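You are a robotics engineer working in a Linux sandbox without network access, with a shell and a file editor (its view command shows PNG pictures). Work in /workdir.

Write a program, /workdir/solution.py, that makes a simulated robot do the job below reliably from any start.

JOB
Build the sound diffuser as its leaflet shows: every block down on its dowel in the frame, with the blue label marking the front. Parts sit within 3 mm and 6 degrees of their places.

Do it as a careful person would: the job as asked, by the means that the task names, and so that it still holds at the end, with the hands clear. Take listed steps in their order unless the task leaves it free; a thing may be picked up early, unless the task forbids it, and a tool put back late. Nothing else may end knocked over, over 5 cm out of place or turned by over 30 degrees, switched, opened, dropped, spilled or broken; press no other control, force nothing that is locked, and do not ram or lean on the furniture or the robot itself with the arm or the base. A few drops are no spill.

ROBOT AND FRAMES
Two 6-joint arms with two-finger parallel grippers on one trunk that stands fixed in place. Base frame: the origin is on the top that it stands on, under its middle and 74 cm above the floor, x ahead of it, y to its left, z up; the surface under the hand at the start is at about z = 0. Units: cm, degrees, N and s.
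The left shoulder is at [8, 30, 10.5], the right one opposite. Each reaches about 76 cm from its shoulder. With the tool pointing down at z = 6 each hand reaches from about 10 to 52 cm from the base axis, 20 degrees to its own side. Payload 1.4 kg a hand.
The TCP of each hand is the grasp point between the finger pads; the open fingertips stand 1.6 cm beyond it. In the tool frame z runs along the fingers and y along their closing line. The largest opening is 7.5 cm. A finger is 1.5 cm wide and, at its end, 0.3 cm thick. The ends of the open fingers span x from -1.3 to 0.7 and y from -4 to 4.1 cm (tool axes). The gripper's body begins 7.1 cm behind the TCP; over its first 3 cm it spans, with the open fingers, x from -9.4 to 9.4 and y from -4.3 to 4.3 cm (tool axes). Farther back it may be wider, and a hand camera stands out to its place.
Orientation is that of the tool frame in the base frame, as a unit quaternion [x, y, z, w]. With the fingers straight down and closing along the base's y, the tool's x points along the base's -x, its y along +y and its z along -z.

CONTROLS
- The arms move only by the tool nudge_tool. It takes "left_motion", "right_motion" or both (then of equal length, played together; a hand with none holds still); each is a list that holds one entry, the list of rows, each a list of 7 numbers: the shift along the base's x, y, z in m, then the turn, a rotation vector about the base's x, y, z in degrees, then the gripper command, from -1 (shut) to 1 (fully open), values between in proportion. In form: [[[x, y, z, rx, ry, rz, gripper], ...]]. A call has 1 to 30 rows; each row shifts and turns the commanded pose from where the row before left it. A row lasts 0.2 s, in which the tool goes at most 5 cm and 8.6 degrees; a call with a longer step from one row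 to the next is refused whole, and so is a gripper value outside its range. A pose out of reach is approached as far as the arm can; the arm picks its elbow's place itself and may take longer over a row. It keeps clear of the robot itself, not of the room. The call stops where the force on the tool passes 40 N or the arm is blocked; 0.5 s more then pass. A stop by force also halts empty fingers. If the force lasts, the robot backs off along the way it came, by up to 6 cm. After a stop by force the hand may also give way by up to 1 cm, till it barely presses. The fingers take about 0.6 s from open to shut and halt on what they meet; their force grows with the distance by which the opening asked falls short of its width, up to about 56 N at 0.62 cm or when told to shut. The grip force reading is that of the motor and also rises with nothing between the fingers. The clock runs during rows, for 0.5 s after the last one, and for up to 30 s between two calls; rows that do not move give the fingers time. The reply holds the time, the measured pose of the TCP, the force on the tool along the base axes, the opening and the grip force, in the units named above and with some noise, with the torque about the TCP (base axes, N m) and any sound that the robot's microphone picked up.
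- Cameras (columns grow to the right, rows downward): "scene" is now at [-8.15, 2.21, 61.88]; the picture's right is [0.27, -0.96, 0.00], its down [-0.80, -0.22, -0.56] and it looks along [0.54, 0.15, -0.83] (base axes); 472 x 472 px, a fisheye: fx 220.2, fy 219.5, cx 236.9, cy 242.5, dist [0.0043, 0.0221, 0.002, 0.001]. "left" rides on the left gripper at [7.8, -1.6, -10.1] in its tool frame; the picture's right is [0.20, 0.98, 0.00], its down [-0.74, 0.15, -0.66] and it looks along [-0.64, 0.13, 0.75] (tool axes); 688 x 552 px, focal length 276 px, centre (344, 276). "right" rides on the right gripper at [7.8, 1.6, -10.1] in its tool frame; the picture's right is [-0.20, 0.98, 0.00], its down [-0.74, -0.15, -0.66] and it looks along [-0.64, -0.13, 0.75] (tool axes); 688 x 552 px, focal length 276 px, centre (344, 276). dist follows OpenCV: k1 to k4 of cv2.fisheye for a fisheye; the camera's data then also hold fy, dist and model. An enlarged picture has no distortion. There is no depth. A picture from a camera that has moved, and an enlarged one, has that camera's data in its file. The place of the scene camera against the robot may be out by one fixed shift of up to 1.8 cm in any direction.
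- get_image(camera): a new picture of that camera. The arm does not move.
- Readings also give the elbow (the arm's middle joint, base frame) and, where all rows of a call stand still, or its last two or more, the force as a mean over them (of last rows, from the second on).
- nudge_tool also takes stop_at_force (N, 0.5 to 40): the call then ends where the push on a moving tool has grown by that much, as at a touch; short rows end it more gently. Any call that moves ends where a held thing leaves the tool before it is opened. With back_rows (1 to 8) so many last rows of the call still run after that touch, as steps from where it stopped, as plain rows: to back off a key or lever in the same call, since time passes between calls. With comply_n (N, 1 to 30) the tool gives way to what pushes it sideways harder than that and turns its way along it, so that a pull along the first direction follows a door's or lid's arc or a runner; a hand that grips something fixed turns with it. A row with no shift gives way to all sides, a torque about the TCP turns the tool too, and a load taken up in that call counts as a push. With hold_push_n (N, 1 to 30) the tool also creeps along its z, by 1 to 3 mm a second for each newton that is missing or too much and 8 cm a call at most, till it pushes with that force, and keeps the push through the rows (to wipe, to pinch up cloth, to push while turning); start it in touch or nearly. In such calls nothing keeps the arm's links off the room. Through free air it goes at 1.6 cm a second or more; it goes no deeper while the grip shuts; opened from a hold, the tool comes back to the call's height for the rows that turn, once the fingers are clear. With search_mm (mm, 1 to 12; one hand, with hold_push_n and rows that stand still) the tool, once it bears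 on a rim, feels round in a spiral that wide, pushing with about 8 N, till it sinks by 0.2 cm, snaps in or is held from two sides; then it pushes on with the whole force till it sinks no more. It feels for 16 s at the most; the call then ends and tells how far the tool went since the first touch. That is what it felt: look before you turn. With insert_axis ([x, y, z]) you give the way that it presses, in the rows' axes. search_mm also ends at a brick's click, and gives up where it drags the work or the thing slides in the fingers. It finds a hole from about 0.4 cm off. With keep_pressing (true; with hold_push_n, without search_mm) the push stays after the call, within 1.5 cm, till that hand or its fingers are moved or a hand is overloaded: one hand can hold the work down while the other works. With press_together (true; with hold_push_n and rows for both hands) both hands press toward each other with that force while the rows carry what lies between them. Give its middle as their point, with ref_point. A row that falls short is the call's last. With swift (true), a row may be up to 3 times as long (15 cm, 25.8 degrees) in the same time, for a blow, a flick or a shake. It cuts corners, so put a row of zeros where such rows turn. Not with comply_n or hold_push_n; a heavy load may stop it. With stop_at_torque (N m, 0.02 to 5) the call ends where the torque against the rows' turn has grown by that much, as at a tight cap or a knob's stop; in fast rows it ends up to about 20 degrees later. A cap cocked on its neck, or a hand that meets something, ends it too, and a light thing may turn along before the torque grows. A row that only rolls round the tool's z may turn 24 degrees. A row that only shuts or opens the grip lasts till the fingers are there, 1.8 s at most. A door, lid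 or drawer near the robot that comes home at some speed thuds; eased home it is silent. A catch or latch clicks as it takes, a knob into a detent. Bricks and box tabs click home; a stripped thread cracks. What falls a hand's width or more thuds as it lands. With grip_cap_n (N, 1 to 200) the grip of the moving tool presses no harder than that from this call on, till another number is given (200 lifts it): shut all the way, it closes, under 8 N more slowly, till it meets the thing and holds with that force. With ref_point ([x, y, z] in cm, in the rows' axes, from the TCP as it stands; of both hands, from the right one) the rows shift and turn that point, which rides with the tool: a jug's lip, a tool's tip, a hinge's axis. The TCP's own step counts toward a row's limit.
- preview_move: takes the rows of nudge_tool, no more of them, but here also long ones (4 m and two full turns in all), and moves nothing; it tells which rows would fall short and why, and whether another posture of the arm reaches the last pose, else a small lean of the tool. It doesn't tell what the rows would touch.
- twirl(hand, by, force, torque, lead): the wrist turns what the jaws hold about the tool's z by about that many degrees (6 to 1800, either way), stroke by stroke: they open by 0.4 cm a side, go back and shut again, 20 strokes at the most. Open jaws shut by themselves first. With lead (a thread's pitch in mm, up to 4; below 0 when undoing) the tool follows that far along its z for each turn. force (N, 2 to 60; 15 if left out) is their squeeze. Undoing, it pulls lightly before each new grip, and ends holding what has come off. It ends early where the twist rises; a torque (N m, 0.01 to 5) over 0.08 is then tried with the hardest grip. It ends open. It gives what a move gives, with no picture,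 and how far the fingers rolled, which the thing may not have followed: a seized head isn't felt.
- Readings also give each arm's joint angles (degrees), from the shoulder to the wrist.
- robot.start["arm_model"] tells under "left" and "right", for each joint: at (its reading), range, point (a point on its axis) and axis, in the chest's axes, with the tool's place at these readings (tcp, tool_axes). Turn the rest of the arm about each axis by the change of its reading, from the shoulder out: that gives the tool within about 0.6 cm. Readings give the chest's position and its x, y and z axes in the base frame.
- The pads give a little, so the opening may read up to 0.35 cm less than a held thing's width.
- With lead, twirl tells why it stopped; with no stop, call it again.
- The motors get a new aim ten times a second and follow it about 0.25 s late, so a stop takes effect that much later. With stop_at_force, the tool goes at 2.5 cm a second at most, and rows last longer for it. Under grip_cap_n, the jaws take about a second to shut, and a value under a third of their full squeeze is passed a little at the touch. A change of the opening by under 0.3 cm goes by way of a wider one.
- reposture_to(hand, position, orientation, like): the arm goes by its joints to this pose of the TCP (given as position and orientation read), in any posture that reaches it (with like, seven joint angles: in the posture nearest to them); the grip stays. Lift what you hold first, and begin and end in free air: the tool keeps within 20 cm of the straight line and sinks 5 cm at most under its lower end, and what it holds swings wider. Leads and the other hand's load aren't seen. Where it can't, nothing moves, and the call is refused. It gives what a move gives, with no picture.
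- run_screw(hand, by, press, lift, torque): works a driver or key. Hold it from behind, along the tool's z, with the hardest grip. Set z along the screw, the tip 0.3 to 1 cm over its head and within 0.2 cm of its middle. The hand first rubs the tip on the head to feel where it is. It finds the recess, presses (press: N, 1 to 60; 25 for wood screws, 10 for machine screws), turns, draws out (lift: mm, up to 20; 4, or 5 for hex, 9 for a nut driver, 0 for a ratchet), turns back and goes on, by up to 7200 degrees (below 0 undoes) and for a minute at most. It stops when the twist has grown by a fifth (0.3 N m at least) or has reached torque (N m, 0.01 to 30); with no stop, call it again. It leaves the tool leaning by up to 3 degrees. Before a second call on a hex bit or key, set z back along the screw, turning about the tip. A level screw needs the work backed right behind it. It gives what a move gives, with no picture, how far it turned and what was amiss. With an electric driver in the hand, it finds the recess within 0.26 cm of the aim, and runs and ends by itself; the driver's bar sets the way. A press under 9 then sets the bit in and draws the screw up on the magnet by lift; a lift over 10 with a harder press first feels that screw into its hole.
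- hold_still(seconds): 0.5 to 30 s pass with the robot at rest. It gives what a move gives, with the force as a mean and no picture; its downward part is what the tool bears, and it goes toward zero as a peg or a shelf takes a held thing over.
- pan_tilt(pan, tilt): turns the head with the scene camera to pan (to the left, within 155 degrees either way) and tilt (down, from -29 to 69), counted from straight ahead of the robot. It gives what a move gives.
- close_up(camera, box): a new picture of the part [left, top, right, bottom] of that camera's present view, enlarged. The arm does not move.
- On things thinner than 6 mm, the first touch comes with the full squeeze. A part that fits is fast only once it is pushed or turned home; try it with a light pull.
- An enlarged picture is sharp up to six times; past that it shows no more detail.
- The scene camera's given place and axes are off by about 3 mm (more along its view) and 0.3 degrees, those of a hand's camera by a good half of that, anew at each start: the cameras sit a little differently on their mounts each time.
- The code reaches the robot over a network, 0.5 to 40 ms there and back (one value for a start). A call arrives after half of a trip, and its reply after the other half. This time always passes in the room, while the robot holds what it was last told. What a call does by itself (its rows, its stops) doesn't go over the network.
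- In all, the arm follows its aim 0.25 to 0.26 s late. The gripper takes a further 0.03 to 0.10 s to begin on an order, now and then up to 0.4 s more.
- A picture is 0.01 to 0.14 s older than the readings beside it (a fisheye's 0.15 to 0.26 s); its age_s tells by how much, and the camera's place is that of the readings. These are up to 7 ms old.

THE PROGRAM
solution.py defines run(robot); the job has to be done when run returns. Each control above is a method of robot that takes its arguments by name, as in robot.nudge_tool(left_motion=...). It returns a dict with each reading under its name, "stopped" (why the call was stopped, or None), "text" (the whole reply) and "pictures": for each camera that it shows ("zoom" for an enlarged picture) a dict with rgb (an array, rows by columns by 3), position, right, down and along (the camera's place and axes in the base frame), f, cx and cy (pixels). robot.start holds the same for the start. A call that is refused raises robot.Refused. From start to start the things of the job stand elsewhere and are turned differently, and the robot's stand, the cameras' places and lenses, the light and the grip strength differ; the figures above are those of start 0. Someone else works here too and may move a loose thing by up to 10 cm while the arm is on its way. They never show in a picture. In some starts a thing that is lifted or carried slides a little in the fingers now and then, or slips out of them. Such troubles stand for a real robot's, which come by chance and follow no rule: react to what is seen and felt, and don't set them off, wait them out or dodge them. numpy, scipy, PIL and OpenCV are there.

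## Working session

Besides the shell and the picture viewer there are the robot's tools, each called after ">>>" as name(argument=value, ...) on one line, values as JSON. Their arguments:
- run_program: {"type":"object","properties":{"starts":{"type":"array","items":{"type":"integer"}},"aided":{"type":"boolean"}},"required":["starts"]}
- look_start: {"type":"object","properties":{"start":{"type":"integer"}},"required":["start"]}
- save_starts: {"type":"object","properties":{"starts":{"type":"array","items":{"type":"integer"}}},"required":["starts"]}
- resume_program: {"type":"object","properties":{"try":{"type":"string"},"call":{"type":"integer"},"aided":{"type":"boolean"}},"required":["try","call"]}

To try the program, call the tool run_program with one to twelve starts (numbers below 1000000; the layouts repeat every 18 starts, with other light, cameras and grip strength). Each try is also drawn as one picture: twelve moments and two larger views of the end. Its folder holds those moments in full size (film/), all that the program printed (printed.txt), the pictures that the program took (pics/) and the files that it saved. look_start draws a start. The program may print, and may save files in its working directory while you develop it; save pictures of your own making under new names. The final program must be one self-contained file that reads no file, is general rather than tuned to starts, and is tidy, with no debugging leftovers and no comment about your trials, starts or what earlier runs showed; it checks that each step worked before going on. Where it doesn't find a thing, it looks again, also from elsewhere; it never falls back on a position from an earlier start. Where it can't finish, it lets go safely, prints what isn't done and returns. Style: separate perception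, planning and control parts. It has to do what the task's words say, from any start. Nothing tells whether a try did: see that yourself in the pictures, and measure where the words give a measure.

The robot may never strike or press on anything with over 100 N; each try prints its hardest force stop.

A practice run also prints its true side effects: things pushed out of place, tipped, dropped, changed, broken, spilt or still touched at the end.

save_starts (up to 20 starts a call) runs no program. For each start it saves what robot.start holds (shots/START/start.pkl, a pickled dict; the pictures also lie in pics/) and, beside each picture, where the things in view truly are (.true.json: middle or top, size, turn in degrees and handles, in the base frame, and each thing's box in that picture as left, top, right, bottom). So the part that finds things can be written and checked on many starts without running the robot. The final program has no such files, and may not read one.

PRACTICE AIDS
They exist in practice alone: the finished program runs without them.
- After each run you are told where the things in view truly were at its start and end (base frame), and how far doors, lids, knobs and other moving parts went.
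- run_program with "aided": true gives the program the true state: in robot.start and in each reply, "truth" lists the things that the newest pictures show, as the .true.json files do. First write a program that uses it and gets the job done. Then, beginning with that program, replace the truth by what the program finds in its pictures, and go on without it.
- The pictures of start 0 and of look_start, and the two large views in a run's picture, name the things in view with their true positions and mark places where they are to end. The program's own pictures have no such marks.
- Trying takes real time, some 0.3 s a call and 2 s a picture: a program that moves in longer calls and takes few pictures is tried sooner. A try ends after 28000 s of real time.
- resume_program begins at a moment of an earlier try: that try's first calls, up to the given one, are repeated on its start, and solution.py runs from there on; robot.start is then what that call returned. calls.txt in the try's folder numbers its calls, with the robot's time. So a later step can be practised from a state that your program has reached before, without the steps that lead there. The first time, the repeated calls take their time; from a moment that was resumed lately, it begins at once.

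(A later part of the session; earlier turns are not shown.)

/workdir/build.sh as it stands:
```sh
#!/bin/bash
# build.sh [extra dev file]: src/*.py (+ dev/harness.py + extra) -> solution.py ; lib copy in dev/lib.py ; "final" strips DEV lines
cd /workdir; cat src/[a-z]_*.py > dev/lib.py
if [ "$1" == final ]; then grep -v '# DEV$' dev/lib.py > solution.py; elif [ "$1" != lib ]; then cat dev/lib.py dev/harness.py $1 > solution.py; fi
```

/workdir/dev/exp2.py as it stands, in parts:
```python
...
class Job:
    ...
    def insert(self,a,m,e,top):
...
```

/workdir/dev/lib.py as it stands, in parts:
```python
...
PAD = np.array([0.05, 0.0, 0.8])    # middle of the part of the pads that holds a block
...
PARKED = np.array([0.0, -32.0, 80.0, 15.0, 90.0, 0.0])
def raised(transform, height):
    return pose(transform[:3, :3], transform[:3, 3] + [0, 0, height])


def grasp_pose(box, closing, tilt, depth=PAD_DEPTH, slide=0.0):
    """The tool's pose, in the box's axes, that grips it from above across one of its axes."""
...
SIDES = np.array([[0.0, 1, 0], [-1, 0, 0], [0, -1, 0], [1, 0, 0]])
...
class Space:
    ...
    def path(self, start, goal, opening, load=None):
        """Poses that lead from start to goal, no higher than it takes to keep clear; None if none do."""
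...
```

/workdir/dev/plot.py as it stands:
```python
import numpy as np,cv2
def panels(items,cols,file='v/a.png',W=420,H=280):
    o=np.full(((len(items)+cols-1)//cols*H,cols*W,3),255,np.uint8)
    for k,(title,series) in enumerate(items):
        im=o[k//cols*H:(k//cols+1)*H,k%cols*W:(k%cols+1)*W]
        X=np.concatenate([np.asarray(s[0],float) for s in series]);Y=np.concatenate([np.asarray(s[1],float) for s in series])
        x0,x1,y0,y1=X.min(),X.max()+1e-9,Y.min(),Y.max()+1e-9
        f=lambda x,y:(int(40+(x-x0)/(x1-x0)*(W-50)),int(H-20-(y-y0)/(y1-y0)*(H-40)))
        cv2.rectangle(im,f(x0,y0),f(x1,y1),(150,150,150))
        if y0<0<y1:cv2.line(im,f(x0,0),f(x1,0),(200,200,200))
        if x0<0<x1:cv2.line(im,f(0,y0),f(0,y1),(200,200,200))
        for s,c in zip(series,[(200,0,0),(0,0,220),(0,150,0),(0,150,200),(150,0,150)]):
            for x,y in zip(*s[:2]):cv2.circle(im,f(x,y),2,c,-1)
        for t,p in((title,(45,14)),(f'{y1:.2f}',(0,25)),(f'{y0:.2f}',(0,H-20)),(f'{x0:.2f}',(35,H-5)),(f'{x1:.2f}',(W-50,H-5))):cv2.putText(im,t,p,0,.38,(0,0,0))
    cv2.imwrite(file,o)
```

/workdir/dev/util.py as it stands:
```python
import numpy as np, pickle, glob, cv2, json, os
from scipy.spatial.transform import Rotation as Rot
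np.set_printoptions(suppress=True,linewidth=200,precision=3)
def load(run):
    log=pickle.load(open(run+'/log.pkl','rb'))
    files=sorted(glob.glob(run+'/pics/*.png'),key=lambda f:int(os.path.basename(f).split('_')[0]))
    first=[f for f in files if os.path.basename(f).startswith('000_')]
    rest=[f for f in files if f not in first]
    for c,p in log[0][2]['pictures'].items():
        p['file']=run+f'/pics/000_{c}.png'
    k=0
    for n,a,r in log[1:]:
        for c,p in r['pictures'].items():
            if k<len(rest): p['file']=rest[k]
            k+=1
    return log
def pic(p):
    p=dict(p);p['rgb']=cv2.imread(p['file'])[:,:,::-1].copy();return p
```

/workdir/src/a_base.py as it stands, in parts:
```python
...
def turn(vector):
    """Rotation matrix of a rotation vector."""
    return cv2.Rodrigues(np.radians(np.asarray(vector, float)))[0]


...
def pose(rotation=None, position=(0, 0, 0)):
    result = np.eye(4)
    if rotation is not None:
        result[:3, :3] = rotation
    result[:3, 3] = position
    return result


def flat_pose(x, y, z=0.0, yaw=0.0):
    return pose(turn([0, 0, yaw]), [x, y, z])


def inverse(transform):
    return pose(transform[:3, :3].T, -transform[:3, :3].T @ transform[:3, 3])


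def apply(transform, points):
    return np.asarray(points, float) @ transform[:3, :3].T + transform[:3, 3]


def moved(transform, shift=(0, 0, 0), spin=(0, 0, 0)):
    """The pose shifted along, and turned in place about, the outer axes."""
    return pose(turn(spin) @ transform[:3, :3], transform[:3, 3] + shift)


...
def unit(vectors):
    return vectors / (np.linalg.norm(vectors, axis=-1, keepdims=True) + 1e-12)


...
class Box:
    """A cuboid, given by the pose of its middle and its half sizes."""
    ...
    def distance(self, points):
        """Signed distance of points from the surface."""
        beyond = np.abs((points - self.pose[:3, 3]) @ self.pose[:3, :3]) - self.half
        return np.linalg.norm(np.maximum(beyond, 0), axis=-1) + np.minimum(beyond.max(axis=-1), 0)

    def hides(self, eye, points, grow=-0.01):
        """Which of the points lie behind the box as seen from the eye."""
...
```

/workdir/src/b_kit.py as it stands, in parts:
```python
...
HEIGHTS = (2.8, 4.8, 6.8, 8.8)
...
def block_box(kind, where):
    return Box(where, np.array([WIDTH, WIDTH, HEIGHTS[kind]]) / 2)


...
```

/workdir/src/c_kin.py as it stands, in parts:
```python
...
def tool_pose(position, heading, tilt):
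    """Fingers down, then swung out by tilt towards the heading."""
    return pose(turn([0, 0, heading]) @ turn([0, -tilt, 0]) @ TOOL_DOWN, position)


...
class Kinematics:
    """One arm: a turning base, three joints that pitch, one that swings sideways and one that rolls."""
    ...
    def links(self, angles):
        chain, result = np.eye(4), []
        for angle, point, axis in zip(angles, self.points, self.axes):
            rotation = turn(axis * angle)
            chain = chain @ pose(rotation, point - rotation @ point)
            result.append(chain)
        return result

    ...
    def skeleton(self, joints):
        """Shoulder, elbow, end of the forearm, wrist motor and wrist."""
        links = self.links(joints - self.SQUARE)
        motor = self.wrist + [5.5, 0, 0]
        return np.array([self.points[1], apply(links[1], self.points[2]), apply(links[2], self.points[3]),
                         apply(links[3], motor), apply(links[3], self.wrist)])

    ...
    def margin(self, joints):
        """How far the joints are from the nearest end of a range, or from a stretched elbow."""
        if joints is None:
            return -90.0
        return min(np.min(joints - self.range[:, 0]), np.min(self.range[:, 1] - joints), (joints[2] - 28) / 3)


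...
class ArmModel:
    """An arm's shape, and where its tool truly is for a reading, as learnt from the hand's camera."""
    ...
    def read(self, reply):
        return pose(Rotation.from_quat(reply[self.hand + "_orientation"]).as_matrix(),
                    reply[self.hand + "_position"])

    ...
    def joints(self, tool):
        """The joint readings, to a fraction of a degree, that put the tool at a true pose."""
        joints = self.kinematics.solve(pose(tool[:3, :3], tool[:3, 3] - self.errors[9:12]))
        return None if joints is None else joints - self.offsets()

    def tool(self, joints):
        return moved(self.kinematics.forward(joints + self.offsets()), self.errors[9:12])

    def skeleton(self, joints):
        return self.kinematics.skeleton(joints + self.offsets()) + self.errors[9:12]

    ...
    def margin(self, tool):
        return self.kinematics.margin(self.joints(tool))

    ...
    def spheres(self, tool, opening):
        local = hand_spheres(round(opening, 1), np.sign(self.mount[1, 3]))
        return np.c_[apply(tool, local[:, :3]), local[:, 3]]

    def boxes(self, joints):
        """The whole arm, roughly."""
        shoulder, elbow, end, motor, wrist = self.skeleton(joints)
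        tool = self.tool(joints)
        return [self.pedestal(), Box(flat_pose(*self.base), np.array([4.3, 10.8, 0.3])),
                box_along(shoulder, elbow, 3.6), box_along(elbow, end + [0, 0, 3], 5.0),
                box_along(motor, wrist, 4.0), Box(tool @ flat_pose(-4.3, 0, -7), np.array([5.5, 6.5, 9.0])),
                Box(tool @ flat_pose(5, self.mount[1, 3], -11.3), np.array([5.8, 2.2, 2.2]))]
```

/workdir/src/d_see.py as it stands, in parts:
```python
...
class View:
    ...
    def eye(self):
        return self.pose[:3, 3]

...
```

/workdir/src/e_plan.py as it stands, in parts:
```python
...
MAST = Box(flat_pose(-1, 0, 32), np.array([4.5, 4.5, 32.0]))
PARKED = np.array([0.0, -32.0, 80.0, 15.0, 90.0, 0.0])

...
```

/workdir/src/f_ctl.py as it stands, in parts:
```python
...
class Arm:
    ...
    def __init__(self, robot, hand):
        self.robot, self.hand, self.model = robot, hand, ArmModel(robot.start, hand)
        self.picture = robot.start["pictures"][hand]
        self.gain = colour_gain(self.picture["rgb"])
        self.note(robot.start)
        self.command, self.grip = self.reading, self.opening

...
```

View /workdir/v/a.png

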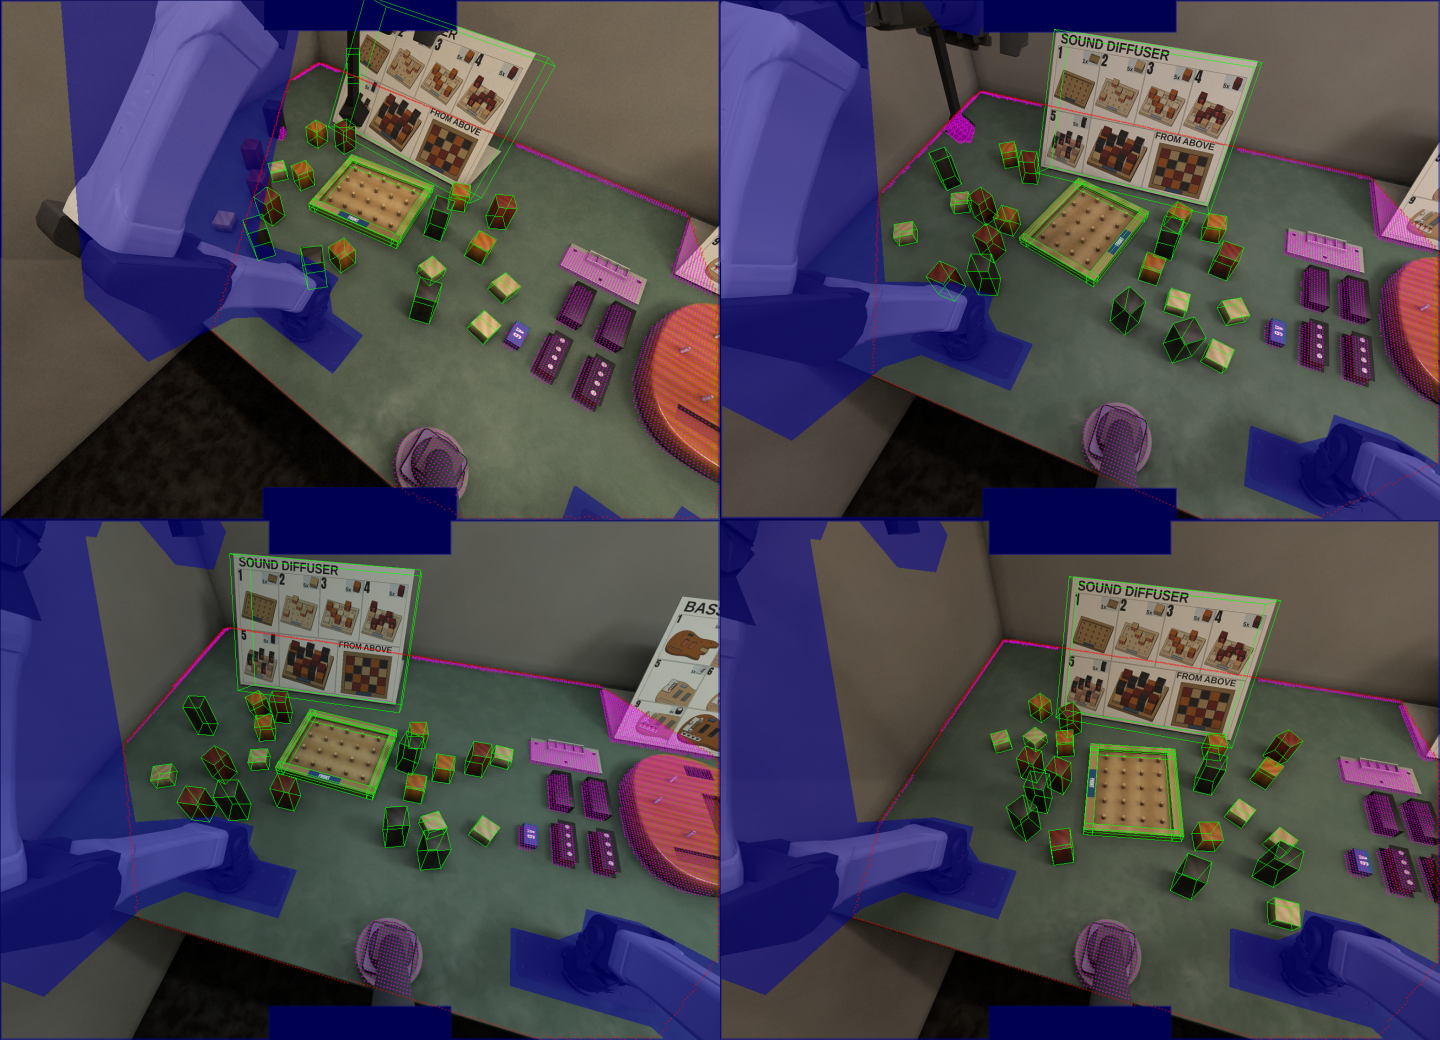

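```bash
cd /workdir && sed -i 's/PARKED = np.array(\[0.0, -32.0, 80.0, 15.0, 90.0, 0.0\])/PARKED = np.array([0.0, -52.0, 82.0, 45.0, 90.0, 0.0])/' src/e_plan.py && sed -i 's/view.from_above(green \& view.usable, GRID, 0.0)/view.from_above(green, GRID, 0.0)/' src/d_see.py && sed -i 's/box_along(elbow, end + \[0, 0, 3\], 5.0)/box_along(elbow + offset, end, 4.2)/; s/^        tool = self.tool(joints)$/        tool, offset = self.tool(joints), 5 * unit(elbow - shoulder)/' src/c_kin.py && ./build.sh dev/exp2.py
```

```text
(no output)
```

>>> run_program(starts=[35], aided=true)

```text
start 35: the program ran to its end; ended at 23 s after 11 calls; force stops 0; side effects: none; picture: runs/010_start35/film.png
truly, at the start (base frame, cm): diffuser frame middle [32.9, 1.5, 1.3], turned -170.0 degrees; diffuser block middle [47.0, 19.1, 3.4], turned -134.0 degrees; diffuser block middle [38.1, 33.4, 1.4], turned -143.0 degrees; diffuser block middle [38.2, -13.3, 4.4], turned -92.0 degrees; diffuser block middle [48.0, -14.5, 2.4], turned -81.0 degrees; diffuser block middle [21.0, -25.3, 4.4], turned -106.0 degrees; diffuser block middle [43.2, -25.6, 2.4], turned 151.0 degrees; diffuser block middle [15.0, -11.0, 4.4], turned -99.0 degrees; diffuser block middle [32.1, -20.4, 1.4], turned -119.0 degrees; diffuser block middle [30.6, 16.9, 3.4], turned -102.0 degrees; diffuser block middle [40.7, 25.8, 1.4], turned 154.0 degrees; diffuser block middle [24.8, 19.3, 4.4], turned -89.0 degrees; diffuser block middle [50.2, 27.7, 2.4], turned 63.0 degrees; diffuser block middle [15.2, 11.8, 3.4], turned -66.0 degrees; diffuser block middle [13.8, -27.3, 1.4], turned -91.0 degrees; diffuser block middle [31.8, 23.5, 3.4], turned -98.0 degrees
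truly, at the end (base frame, cm): diffuser frame middle [32.9, 1.5, 1.3], turned -170.0 degrees; diffuser block middle [47.0, 19.1, 3.4], turned -134.0 degrees; diffuser block middle [38.1, 33.4, 1.4], turned -143.0 degrees; diffuser block middle [38.2, -13.3, 4.4], turned -92.0 degrees; diffuser block middle [48.0, -14.5, 2.4], turned -81.0 degrees; diffuser block middle [21.0, -25.3, 4.4], turned -106.0 degrees; diffuser block middle [43.2, -25.6, 2.4], turned 151.0 degrees; diffuser block middle [15.0, -11.0, 4.4], turned -99.0 degrees; diffuser block middle [32.1, -20.4, 1.4], turned -119.0 degrees; diffuser block middle [30.6, 16.9, 3.4], turned -102.0 degrees; diffuser block middle [40.7, 25.8, 1.4], turned 154.0 degrees; diffuser block middle [24.8, 19.3, 4.4], turned -89.0 degrees; diffuser block middle [50.2, 27.7, 2.4], turned 63.0 degrees; diffuser block middle [15.2, 11.8, 3.4], turned -66.0 degrees; diffuser block middle [13.8, -27.3, 1.4], turned -91.0 degrees; diffuser block middle [31.8, 23.5, 3.4], turned -98.0 degrees
CRASH ^^^^^^^^^^^^^^^^^^^^^^^^^^^^^^^^^^^^^^^^^^^^^^^^^^^^^
  File "solution.py", line 1215, in follow
    raise Setback(f"the {self.hand} arm was stopped: {stopped}")
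<run_path>.Setback: the left arm was stopped: row 13 (row 13: joint 4 at its end (1 is at the shoulder); short by 0.8 cm and 3.0 degrees)
```

```bash
cd /workdir && grep -v '^right_\|^chest\|^head' runs/010_start35/dev.txt | grep -v ODD | cut -c1-260| tail -32; python3 - <<'E'
import pickle,collections,re
o=pickle.load(open('/workdir/runs/010_start35/prev.pkl','rb'))
print(collections.Counter(re.sub(r'[-\d.]+','#',t)[:260] for *_,t in o).most_common(5))
E
```

```text
10 blocks 20 [33.47  1.72  0.  ] -169.72341054134267
11 Traceback (most recent call last):
  File "solution.py", line 1324, in run
    try:main(LOG)
        ~~~~^^^^^
  File "solution.py", line 1393, in main
    j.travel(a,tool_pose([30,30,13],0,10))
    ~~~~~~~~^^^^^^^^^^^^^^^^^^^^^^^^^^^^^^
  File "solution.py", line 1341, in travel
    a.follow(self.planner.space(a.model,block).path(a.tool,goal,max(a.opening,a.grip),load)+[goal],rest=rest)
    ~~~~~~~~^^^^^^^^^^^^^^^^^^^^^^^^^^^^^^^^^^^^^^^^^^^^^^^^^^^^^^^^^^^^^^^^^^^^^^^^^^^^^^^^^^^^^^^^^^^^^^^^^
  File "solution.py", line 1215, in follow
    raise Setback(f"the {self.hand} arm was stopped: {stopped}")
<run_path>.Setback: the left arm was stopped: row 13 (row 13: joint 4 at its end (1 is at the shoulder); short by 0.8 cm and 3.0 degrees)

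11 real time 21 cpu 8Traceback (most recent call last):
  File "<stdin>", line 2, in <module>
FileNotFoundError: [Errno 2] No such file or directory: '/workdir/runs/010_start35/prev.pkl'
```

```bash
cd /workdir && cat > /tmp/t.py <<'E'
import sys;sys.path.insert(0,'dev')
from t_see import *
log=load('runs/010_start35');S=log[0][2];M=ArmModel(S,'left');print(M.joints(tool_pose([30,30,13],0,10)),M.joints(M.tool(PARKED)),M.skeleton(PARKED))
c=M.read(S)
for n,k,r in log:
    if 'left_motion' in k:
        for i,w in enumerate(np.array(k['left_motion'][0])):
            c=moved(c,w[:3]*100,w[3:6])
            if i%4==0:print(i,M.joints(c),c[:3,3])
        print(r['left_joint angles'],r['stopped'],[x for x in r if 'reach' in x])
E
python3 /tmp/t.py
```

```text
[ -0.    -6.59 108.75  67.84  90.    -0.01] [ 179.98  -21.75   86.28  220.47   90.02 -179.99] [[  7.98  30.    10.49]
 [-12.83  30.    26.74]
 [ -5.77  30.    50.96]
 [ -0.05  30.    58.19]
 [  1.38  30.    52.88]]
0 [ 0.29 23.39 73.17 81.04 89.51  0.69] [40.09 29.63 13.69]
4 [ 0.23  6.85 75.11 73.13 89.62  0.54] [40.67 29.71 22.43]
8 [ 0.17 -9.76 77.05 65.19 89.73  0.39] [38.53 29.8  32.03]
12 [  0.11 -24.89  78.84  57.96  89.82   0.25] [33.79 29.88 40.66]
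16 [  0.05 -38.88  80.47  51.27  89.91   0.12] [26.96 29.95 47.75]
20 [ 179.95  -22.59   85.93  220.21   90.06 -179.98] [19.31 29.99 52.56]
[1.3, -51.9, 0.0, 81.5, 46.2, 92.0, -0.1] None []
0 [-178.47  -21.74   86.26  218.49   88.72  179.11] [18.63 30.1  52.09]
4 [-167.46  -25.03   90.18  199.93   88.07  168.21] [18.97 28.6  43.8 ]
8 [-156.35  -28.49   94.33  181.01   87.86  157.01] [17.11 27.68 36.05]
12 [-145.85  -31.77   98.26  163.06   87.69  146.38] [14.05 28.28 29.9 ]
16 [-135.78  -34.94  102.05  145.79   87.55  136.13] [10.89 30.47 25.41]
20 [-125.91  -38.03  105.74  128.95   87.4   126.16] [ 8.42 33.97 22.54]
24 [-116.22  -41.07  109.39  112.33   87.25  116.29] [ 7.19 38.27 21.18]
28 [-106.51  -44.11  113.02   95.75   87.1   106.45] [ 7.47 42.77 21.25]
[36.0, -54.3, 0.0, 94.6, 87.1, 95.3, -29.1] None ['left hand out of reach, approached as far as the arm can']
```

```bash
cd /workdir && cat > /tmp/t.py <<'E'
import sys;sys.path.insert(0,'dev')
from t_see import *
log=load('runs/010_start35');S=log[0][2];M=ArmModel(S,'left')
P=np.array([[x,y,2.] for x in range(10,56) for y in range(30,72)])
for q in ([0,-32,80,15,90,0],[0,-48,96,30,90,0],[0,-45,94,25,90,0],[0,-55,110,30,90,0],[0,-40,88,20,90,0],[-20,-45,94,25,90,0],[20,-45,94,25,90,0]):
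    q=np.array(q,float);B=M.boxes(q);print(q,M.skeleton(q)[[1,4]].ravel(),M.tool(q)[:3,3],[int(b.hides(np.array([-8,4,62.]),P).sum()) for b in B])
E
python3 /tmp/t.py
```

```text
[  0. -32.  80.  15.  90.   0.] [-6.01 30.   32.88 14.77 30.   57.1 ] [31.59 30.   60.72] [59, 0, 99, 92, 0, 0, 0]
[  0. -48.  96.  30.  90.   0.] [-11.64  30.    28.16   9.79  30.    50.55] [26.97 30.   49.7 ] [59, 0, 85, 66, 0, 0, 96]
[  0. -45.  94.  25.  90.   0.] [-10.69  30.    29.16  10.98  30.    51.8 ] [28.17 30.   52.15] [59, 0, 84, 76, 0, 0, 0]
[  0. -55. 110.  30.  90.   0.] [-13.65  30.    25.63  10.35  30.    45.25] [27.3  30.   42.31] [59, 0, 82, 240, 86, 160, 335]
[  0. -40.  88.  20.  90.   0.] [-8.99 30.   30.71 12.06 30.   54.34] [29.13 30.   56.49] [59, 0, 91, 68, 0, 0, 0]
[-20. -45.  94.  25.  90.   0.] [-9.68 24.3  29.16 10.68 31.71 51.8 ] [26.83 37.59 52.15] [59, 0, 76, 234, 0, 0, 0]
[ 20. -45.  94.  25.  90.   0.] [-9.69 35.7  29.16 10.68 28.29 51.8 ] [26.83 22.41 52.15] [59, 0, 101, 2, 0, 0, 13]
```

```bash
cd /workdir && sed -i 's/^PARKED = np.array.*/PARKED = np.array([15.0, -45.0, 94.0, 22.0, 90.0, 0.0])/' src/e_plan.py && ./build.sh dev/exp2.py
```

```text
(no output)
```

>>> run_program(starts=[20], aided=true)

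```text
start 20: the program ran to its end; ended at 0 s after 1 calls; force stops 0; side effects: none; picture: runs/011_start20/film.png
truly, at the start (base frame, cm): diffuser frame middle [36.4, 9.9, 1.3], turned -96.0 degrees; diffuser block middle [50.2, 28.6, 3.4], turned -115.0 degrees; diffuser block middle [25.6, 45.2, 1.4], turned -70.0 degrees; diffuser block middle [41.0, -7.8, 4.4], turned -66.0 degrees; diffuser block middle [47.8, -9.2, 2.4], turned -90.0 degrees; diffuser block middle [14.4, -10.6, 4.4], turned -126.0 degrees; diffuser block middle [38.2, -14.7, 2.4], turned -96.0 degrees; diffuser block middle [20.1, 0.6, 4.4], turned 88.0 degrees; diffuser block middle [25.7, -13.0, 1.4], turned -68.0 degrees; diffuser block middle [30.4, 26.1, 3.4], turned -100.0 degrees; diffuser block middle [35.3, 35.5, 1.4], turned 162.0 degrees; diffuser block middle [19.0, 16.8, 4.4], turned -76.0 degrees; diffuser block middle [48.2, 35.9, 2.4], turned 159.0 degrees; diffuser block middle [14.7, 32.3, 3.4], turned -65.0 degrees; diffuser block middle [18.8, -20.0, 1.4], turned -115.0 degrees; diffuser block middle [23.3, 36.0, 3.4], turned -68.0 degrees
truly, at the end (base frame, cm): diffuser frame middle [36.4, 9.9, 1.3], turned -96.0 degrees; diffuser block middle [50.2, 28.6, 3.4], turned -115.0 degrees; diffuser block middle [25.6, 45.2, 1.4], turned -70.0 degrees; diffuser block middle [41.0, -7.8, 4.4], turned -66.0 degrees; diffuser block middle [47.8, -9.2, 2.4], turned -90.0 degrees; diffuser block middle [14.4, -10.6, 4.4], turned -126.0 degrees; diffuser block middle [38.2, -14.7, 2.4], turned -96.0 degrees; diffuser block middle [20.1, 0.6, 4.4], turned 88.0 degrees; diffuser block middle [25.7, -13.0, 1.4], turned -68.0 degrees; diffuser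 block middle [30.4, 26.1, 3.4], turned -100.0 degrees; diffuser block middle [35.3, 35.5, 1.4], turned 162.0 degrees; diffuser block middle [19.0, 16.8, 4.4], turned -76.0 degrees; diffuser block middle [48.2, 35.9, 2.4], turned 159.0 degrees; diffuser block middle [14.7, 32.3, 3.4], turned -65.0 degrees; diffuser block middle [18.8, -20.0, 1.4], turned -115.0 degrees; diffuser block middle [23.3, 36.0, 3.4], turned -68.0 degrees
CRASH tattr(s.r,n)(**k); s.log.append((n,k,s.strip(r)))
           ~~~~~~~~~~~~^^
Refused: 1.0026666666666668 is not a number from -1 to 1
```

```bash
cd /workdir && grep -v '^right_\|^chest\|^head' runs/011_start20/dev.txt | grep -v ODD | cut -c1-260| tail -32; python3 - <<'E'
import pickle,collections,re
o=pickle.load(open('/workdir/runs/011_start20/prev.pkl','rb'))
print(collections.Counter(re.sub(r'[-\d.]+','#',t)[:260] for *_,t in o).most_common(5))
E
```

```text
0 Traceback (most recent call last):
  File "solution.py", line 1324, in run
    try:main(LOG)
        ~~~~^^^^^
  File "solution.py", line 1392, in main
    j=Job(robot);j.survey();a=j.arms['left'];M=a.model
                 ~~~~~~~~^^
  File "solution.py", line 1335, in survey
    for a in self.arms.values():a.follow([a.model.tool(q) for q in np.linspace(a.joints,PARKED,30)],rest=0)
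                                ~~~~~~~~^^^^^^^^^^^^^^^^^^^^^^^^^^^^^^^^^^^^^^^^^^^^^^^^^^^^^^^^^^^^^^^^^^^
  File "solution.py", line 1213, in follow
    stopped = self.glide([self.model.reading_for(tool) for tool in tools], pace, rest)
  File "solution.py", line 1210, in glide
    return self.play(rows + [poses[-1]] * rest, **options)
           ~~~~~~~~~^^^^^^^^^^^^^^^^^^^^^^^^^^^^^^^^^^^^^^
  File "solution.py", line 1191, in play
    reply = self.robot.nudge_tool(**{self.hand + "_motion": [rows]}, **options)
  File "solution.py", line 1306, in f
    r=getattr(s.r,n)(**k); s.log.append((n,k,s.strip(r)))
           ~~~~~~~~~~~~^^
Refused: 1.0026666666666668 is not a number from -1 to 1

0 real time 0 cpu 1Traceback (most recent call last):
  File "<stdin>", line 2, in <module>
FileNotFoundError: [Errno 2] No such file or directory: '/workdir/runs/011_start20/prev.pkl'
```

```bash
cd /workdir && sed -i 's/self.command, self.grip = self.reading, self.opening/self.command, self.grip = self.reading, FULL_OPENING/' src/f_ctl.py && ./build.sh dev/exp2.py
```

```text
(no output)
```

>>> run_program(starts=[20], aided=true)

```text
start 20: the program ran to its end; ended at 73 s after 191 calls; force stops 0; side effects: none; picture: runs/012_start20/film.png
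truly, at the start (base frame, cm): diffuser frame middle [36.4, 9.9, 1.3], turned -96.0 degrees; diffuser block middle [50.2, 28.6, 3.4], turned -115.0 degrees; diffuser block middle [25.6, 45.2, 1.4], turned -70.0 degrees; diffuser block middle [41.0, -7.8, 4.4], turned -66.0 degrees; diffuser block middle [47.8, -9.2, 2.4], turned -90.0 degrees; diffuser block middle [14.4, -10.6, 4.4], turned -126.0 degrees; diffuser block middle [38.2, -14.7, 2.4], turned -96.0 degrees; diffuser block middle [20.1, 0.6, 4.4], turned 88.0 degrees; diffuser block middle [25.7, -13.0, 1.4], turned -68.0 degrees; diffuser block middle [30.4, 26.1, 3.4], turned -100.0 degrees; diffuser block middle [35.3, 35.5, 1.4], turned 162.0 degrees; diffuser block middle [19.0, 16.8, 4.4], turned -76.0 degrees; diffuser block middle [48.2, 35.9, 2.4], turned 159.0 degrees; diffuser block middle [14.7, 32.3, 3.4], turned -65.0 degrees; diffuser block middle [18.8, -20.0, 1.4], turned -115.0 degrees; diffuser block middle [23.3, 36.0, 3.4], turned -68.0 degrees
truly, at the end (base frame, cm): diffuser frame middle [36.4, 10.0, 1.3], turned -96.0 degrees; diffuser block middle [50.2, 28.6, 3.4], turned -115.0 degrees; diffuser block middle [25.6, 45.2, 1.4], turned -70.0 degrees; diffuser block middle [41.0, -7.8, 4.4], turned -66.0 degrees; diffuser block middle [47.8, -9.2, 2.4], turned -90.0 degrees; diffuser block middle [14.4, -10.6, 4.4], turned -126.0 degrees; diffuser block middle [38.2, -14.7, 2.4], turned -96.0 degrees; diffuser block middle [31.0, 15.7, 4.4], turned -2.0 degrees; diffuser block middle [25.7, -13.0, 1.4], turned -68.0 degrees; diffuser block middle [30.4, 26.1, 3.4], turned -100.0 degrees; diffuser block middle [35.3, 35.5, 1.4], turned 162.0 degrees; diffuser block middle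 [19.0, 16.8, 4.4], turned -76.0 degrees; diffuser block middle [48.2, 35.9, 2.4], turned 159.0 degrees; diffuser block middle [14.7, 32.3, 3.4], turned -65.0 degrees; diffuser block middle [18.8, -20.0, 1.4], turned -115.0 degrees; diffuser block middle [23.3, 36.0, 3.4], turned -68.0 degrees
CRASH ^^^^^^^^^^^^^^^^^^^^^^^^^^^^^^^^^^^^^^^^^
  File "solution.py", line 1215, in follow
    raise Setback(f"the {self.hand} arm was stopped: {stopped}")
<run_path>.Setback: the left arm was stopped: stopped in row 16 (left hand): the held thing left the tool; the commanded pose is now the measured one
```

```bash
cd /workdir && grep -v '^right_\|^chest\|^head' runs/012_start20/dev.txt | grep -v ODD | cut -c1-260| tail -32; python3 - <<'E'
import pickle,collections,re
o=pickle.load(open('/workdir/runs/012_start20/prev.pkl','rb'))
print(collections.Counter(re.sub(r'[-\d.]+','#',t)[:260] for *_,t in o).most_common(5))
E
```

```text
179 cal left 0.87 [ 0.18 -0.06 -0.11 -0.45 -0.   -0.09]
179 errors [-0.04 -0.39  0.1  -0.94  0.09 -0.95 -0.04  0.07  0.2  -0.89 -0.25 -0.02 -0.03  0.07 -0.01]
182 aim 0.87 [-0.22 -0.24  0.14 -0.17  0.56 -0.43]
185 at 0.84 [ 0.02 -0.05  0.13 -0.13  0.08  0.22] [-0.01 -0.03  0.11 -0.36  0.09 -0.23]
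186 closed 3.68
189 t: 65.8
left_position: [20.03, 0.93, 8.93]
left_orientation: [0.707, 0.696, -0.096, 0.076]
left_wrist_force: [-1.5, 3.2, -0.8]
left_moment: [-0.02, 0.04, -0.02]
left_opening: 3.68
left_grip_force: 58.2
left_joint angles: [63.8, 9.1, 0.0, 101.9, 57.2, 82.3, -26.4]
left_elbow: [8.7, 24.48, 36.6]
left joints allow a turn about the tool's z of: [90.0, -150.0]
stopped in row 13 (left hand): the force on the tool changed by as much as was asked; the commanded pose now lies on the row's line, as far along as the tool got [ 0.03  0.26 -1.88  0.47 -0.03  0.65]
190 [-0.06  0.14  0.21  0.3  -0.06  0.33]
191 Traceback (most recent call last):
  File "solution.py", line 1324, in run
    try:main(LOG)
        ~~~~^^^^^
  File "solution.py", line 1412, in main
    j.travel(a,tool_pose([35,22,24],-30,60),m.block)
    ~~~~~~~~^^^^^^^^^^^^^^^^^^^^^^^^^^^^^^^^^^^^^^^^
  File "solution.py", line 1341, in travel
    a.follow(self.planner.space(a.model,block).path(a.tool,goal,max(a.opening,a.grip),load)+[goal],rest=rest)
    ~~~~~~~~^^^^^^^^^^^^^^^^^^^^^^^^^^^^^^^^^^^^^^^^^^^^^^^^^^^^^^^^^^^^^^^^^^^^^^^^^^^^^^^^^^^^^^^^^^^^^^^^^
  File "solution.py", line 1215, in follow
    raise Setback(f"the {self.hand} arm was stopped: {stopped}")
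<run_path>.Setback: the left arm was stopped: stopped in row 16 (left hand): the held thing left the tool; the commanded pose is now the measured one

191 real time 69 cpu 10
[('every row is in reach', 63), ("left hand would fall short: row # (row #: the arm would meet the robot's body; short by # cm and # degrees; no clear posture reaches the last pose from here; it does with the tool turned by [#, #, #] degrees about the base axes)", 37), ("left hand would fall short: row #, # (row #: the arm would meet the robot's body; short by # cm and # degrees; no clear posture reaches the last pose from here)", 27), ("left hand would fall short: row # (row #: the arm would meet the robot's body; short by # cm and # degrees; no clear posture reaches the last pose from here)", 16), ("left hand would fall short: row #, # (row #: the arm would meet the robot's body; short by # cm and # degrees; no clear posture reaches the last pose from here; it does with the tool turned by [#, #, #] degrees about the base axes)", 12)]
```

```bash
cd /workdir && cat > /tmp/t.py <<'E'
import sys;sys.path.insert(0,'dev')
from t_see import *
import pickle
from plot import panels
o=pickle.load(open('runs/012_start20/prev.pkl','rb'));log=load('runs/012_start20');M=ArmModel(log[0][2],'left')
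print(log[-1][2]['text'][:330]);print(np.array(log[-1][1]['left_motion'][0])[[0,5,10,15],:6]*[100,100,100,1,1,1])
ok=np.array(['every' in t for *_,t in o]);g=np.array([x[2] for x in o])
G=[]
for T,q,_,t in o:
    hs=M.spheres(T,6);sh,el,*_=M.skeleton(q);u=unit(el-sh);s=np.clip((hs[:,:3]-sh)@u,0,26);d=np.linalg.norm(hs[:,:3]-sh-s[:,None]*u,axis=1)-hs[:,3]
    G.append([d.min(),s[d.argmin()]])
G=np.array(G)
panels([('upper vs pedestal',[(g[ok,0],g[ok,1]),(g[~ok,0],g[~ok,1])]),('capsule d vs s',[(G[ok,0],G[ok,1]),(G[~ok,0],G[~ok,1])])],2,W=500,H=360)
a=cv2.imread('v/a.png');import glob;b=cv2.imread(sorted(glob.glob('runs/012_start20/film/*'))[-1]);print(b.shape);b=cv2.resize(b[100:340,100:340],(360,360));cv2.imwrite('v/a.png',np.hstack([a,b]))
E
python3 /tmp/t.py
```

```text
t: 72.7
left_position: [35.44, 19.91, 22.42]
left_orientation: [0.261, 0.849, -0.144, 0.436]
left_wrist_force: [-1.1, 0.2, -2.1]
left_moment: [-0.04, -0.05, 0.02]
left_opening: 0.0
left_grip_force: 44.6
left_joint angles: [10.1, -25.9, 0.0, 116.0, 38.0, 69.7, -14.1]
left_elbow: [-3.4, 31.71, 34.31]
right_position: [27.43, -24.41
[[ 0.57  0.25  0.26 -1.01 -0.1   1.55]
 [ 1.5   1.32  0.88 -3.   -1.1   4.59]
 [ 0.88  1.83  0.95 -2.5  -2.07  4.35]
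 [ 0.05  0.67  0.32 -0.57 -0.93  1.38]]
(400, 640, 3)
```

View /workdir/v/a.png

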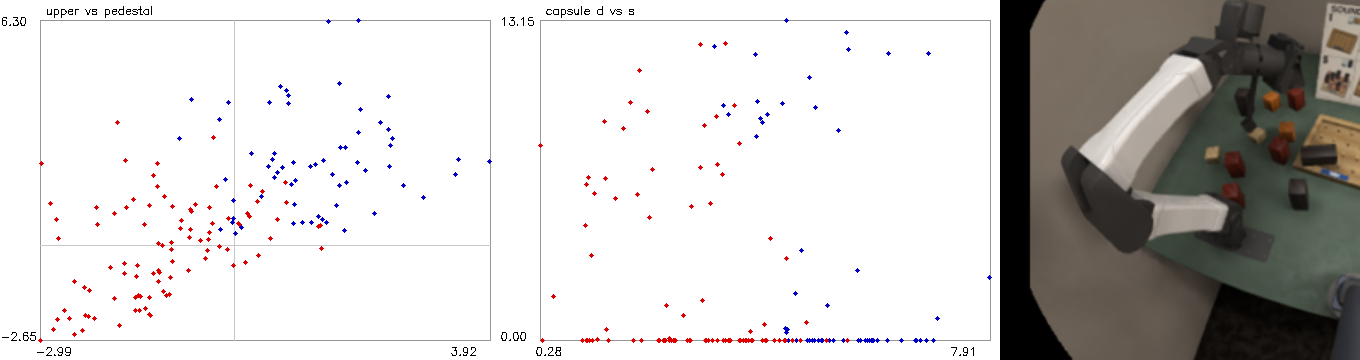

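```bash
cd /workdir && cat > /tmp/t.py <<'E'
import sys;sys.path.insert(0,'dev')
from t_see import *
import pickle
from scipy.optimize import minimize
o=pickle.load(open('runs/012_start20/prev.pkl','rb'));log=load('runs/012_start20');M=ArmModel(log[0][2],'left')
ok=np.array(['every' in t for *_,t in o])
def loc(T,op=6):
    q=M.joints(T);hs=M.spheres(T,op);L=M.kinematics.links(q-Kinematics.SQUARE)
    return apply(inverse(L[0]),hs[:,:3])-M.base,apply(inverse(L[1]),hs[:,:3])-M.base,hs[:,3]
def gap(l,p):
    a,b,r=l
    return min((Box(flat_pose(p[0],0,7),np.array([p[1],p[2],p[3]])).distance(a)-r).min(),(Box(flat_pose(2,0,24),np.array([p[4],p[5],13])).distance(b)-r).min())-1
D=[loc(x[0]) for x in o]
f=lambda p:sum(np.logaddexp(0,-(1 if k else -1)*gap(l,p)*6) for l,k in zip(D,ok))
r=minimize(f,[1,3,3,6,2.2,2.2],method='Powell');p=r.x;g=np.array([gap(l,p) for l in D]);print(p,r.fun,np.sort(g[ok])[:6],np.sort(g[~ok])[-6:])
for kind in (0,2,3):
  print('kind',kind)
  for R in (7.5,8.3,9,10,11):
    row=[]
    for yaw in range(0,90,10):
        B=flat_pose(6+R,30,HEIGHTS[kind]/2,yaw);best=(-9,0)
        for side in SIDES:
          for tilt in range(-60,50,10):
            T=B@grasp_pose(block_box(kind,np.eye(4)),side,tilt)
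            if min(M.margin(T),M.margin(raised(T,2)))<1.5:continue
            hs=M.spheres(T,5)
            if (hs[:,2]-hs[:,3]).min()<0:continue
            best=max(best,(min(gap(loc(T,5),p),gap(loc(raised(T,2),5),p)),tilt))
        row.append('%4.1f/%3d'%best)
    print(R,' '.join(row))
E
python3 /tmp/t.py
```

```text
[1.73 3.   1.95 5.6  1.66 3.46] 29.216463552945836 [-0.43 -0.4  -0.27 -0.24 -0.02  0.  ] [0.04 0.14 0.31 0.31 0.41 0.49]
kind 0
7.5 -1.4/-30 -1.3/-30 -1.3/-30 -1.1/-30 -0.8/-30 -1.2/-20 -1.5/-30 -1.6/-30 -1.5/-30
8.3 -0.8/-30 -0.7/-30 -0.6/-30 -0.4/-30 -0.1/-30 -0.5/-20 -0.7/-30 -1.0/-30 -0.9/-30
9 -0.3/-30 -0.2/-30 -0.1/-30  0.2/-30  0.6/-30  0.1/-20 -0.1/-30 -0.4/-30 -0.4/-30
10  0.5/-30  0.6/-30  0.7/-30  1.0/-30  1.4/-30  1.1/-20  0.8/-30  0.5/-30  0.3/-30
11  1.2/-30  1.3/-30  1.5/-30  1.8/-30  2.2/-30  2.1/-20  1.8/-30  1.4/-30  1.1/-30
kind 2
7.5 -0.7/-30 -0.6/-30  0.0/-40 -0.4/-30 -0.7/-20 -0.9/-40 -0.6/-40 -0.4/-40 -0.8/-30
8.3 -0.2/-30 -0.1/-30 -0.0/-30  0.4/-40  0.0/-20 -0.3/-40 -0.1/-40 -0.5/-50 -0.4/-30
9  0.2/-30  0.3/-30  0.4/-30  1.0/-40  0.7/-20  0.1/-20  0.3/-40  0.2/-50  0.1/-30
10  0.8/-30  1.0/-30  1.1/-30  1.4/-30  1.6/-20  1.1/-20  0.9/-40  1.1/-50  0.8/-60
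11  1.4/-30  1.6/-30  1.7/-30  2.1/-30  2.5/-30  2.1/-20  1.9/-40  2.0/-50  1.7/-60
kind 3
7.5 -1.3/-10 -1.2/-10 -0.9/-10 -0.2/-10 -0.8/-10 -1.4/-10 -1.5/-10 -1.5/-10 -1.5/-10
8.3 -0.3/-20 -0.2/-20  0.0/-20  0.5/-20  0.0/-20 -0.5/-20 -0.6/-20 -0.6/-20 -0.5/-20
9  0.1/-20  0.2/-20  0.4/-20  0.9/-20  0.7/-20  0.1/-20 -0.2/-20 -0.2/-20 -0.1/-20
10  0.6/-20  0.8/-20  1.0/-20  1.5/-20  1.6/-20  1.1/-20  0.8/-20  0.4/-20  0.5/-20
11  1.2/-20  1.3/-20  1.6/-20  2.2/-20  2.6/-20  2.1/-20  1.7/-20  1.4/-30  1.0/-20
```

```bash
cd /workdir && python3 - <<'E'
s=open('/tmp/t.py').read()
s=s[:s.index('f=lambda p')]+'''p=[1.73,3,1.95,5.6,1.66,3.46]
for name,skews,twists in (('offset',(0,),(0,)),('skew',(-12,0,12),(0,)),('twist',(0,),(-20,0,20))):
 for kind in (0,3):
  for R in (7.5,8.3):
    row=[]
    for yaw in range(0,90,15):
        B=flat_pose(6+R,30,HEIGHTS[kind]/2,yaw);best=(-9,0)
        for side,tilt,off,sk,tw in itertools.product(SIDES,range(-50,20,10),(-.9,.9),skews,twists):
            T=B@grasp_pose(block_box(kind,np.eye(4)),side,tilt);x=np.cross(T[:3,1],[0,0,1]);c=apply(T,PAD)
            T=pose(turn(sk*x)@turn([0,0,tw]),c+off*x)@pose(position=-c)@T
            if min(M.margin(T),M.margin(raised(T,2)))<1.5:continue
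            op=5.5;hs=M.spheres(T,op)
            if (hs[:,2]-hs[:,3]).min()<0:continue
            best=max(best,(min(gap(loc(T,op),p),gap(loc(raised(T,2),op),p)),tilt))
        row.append('%4.1f/%3d'%best)
    print(name,kind,R,' '.join(row))
'''
open('/tmp/t.py','w').write(s)
E
python3 /tmp/t.py
```

```text
offset 0 7.5 -0.7/-30 -0.6/-30 -0.5/-30 -0.3/-30 -1.1/-20 -0.9/-30
offset 0 8.3 -0.1/-30  0.0/-30  0.1/-30  0.4/-30 -0.4/-20 -0.3/-30
offset 3 7.5 -0.3/-20 -0.1/-20  0.3/-20 -0.3/-10 -0.6/-20 -0.4/-20
offset 3 8.3  0.2/-20  0.4/-20  0.8/-20  0.5/-20 -0.2/-20 -0.0/-20
skew 0 7.5 -0.2/-30  0.5/-30  0.4/-30 -0.2/-20 -0.6/-30 -0.6/-30
skew 0 8.3  0.4/-30  1.1/-30  1.1/-30  0.5/-20  0.0/-30 -0.0/-30
skew 3 7.5 -0.3/-20  0.5/-10  0.3/-10 -0.3/-10 -0.5/-10 -0.4/-20
skew 3 8.3  0.2/-20  0.9/-10  1.1/-10  0.5/-10 -0.0/-10 -0.0/-20
twist 0 7.5 -0.6/-30 -0.2/-30 -0.4/-20 -0.3/-30 -0.5/-30 -0.7/-30
twist 0 8.3  0.1/-30  0.4/-30  0.3/-20  0.4/-30  0.2/-30 -0.1/-30
twist 3 7.5  0.1/-20  0.3/-20  0.3/-20 -0.3/-10 -0.1/-10 -0.2/-20
twist 3 8.3  0.5/-20  1.1/-20  0.8/-20  0.5/-20  0.6/-20  0.2/-20
```

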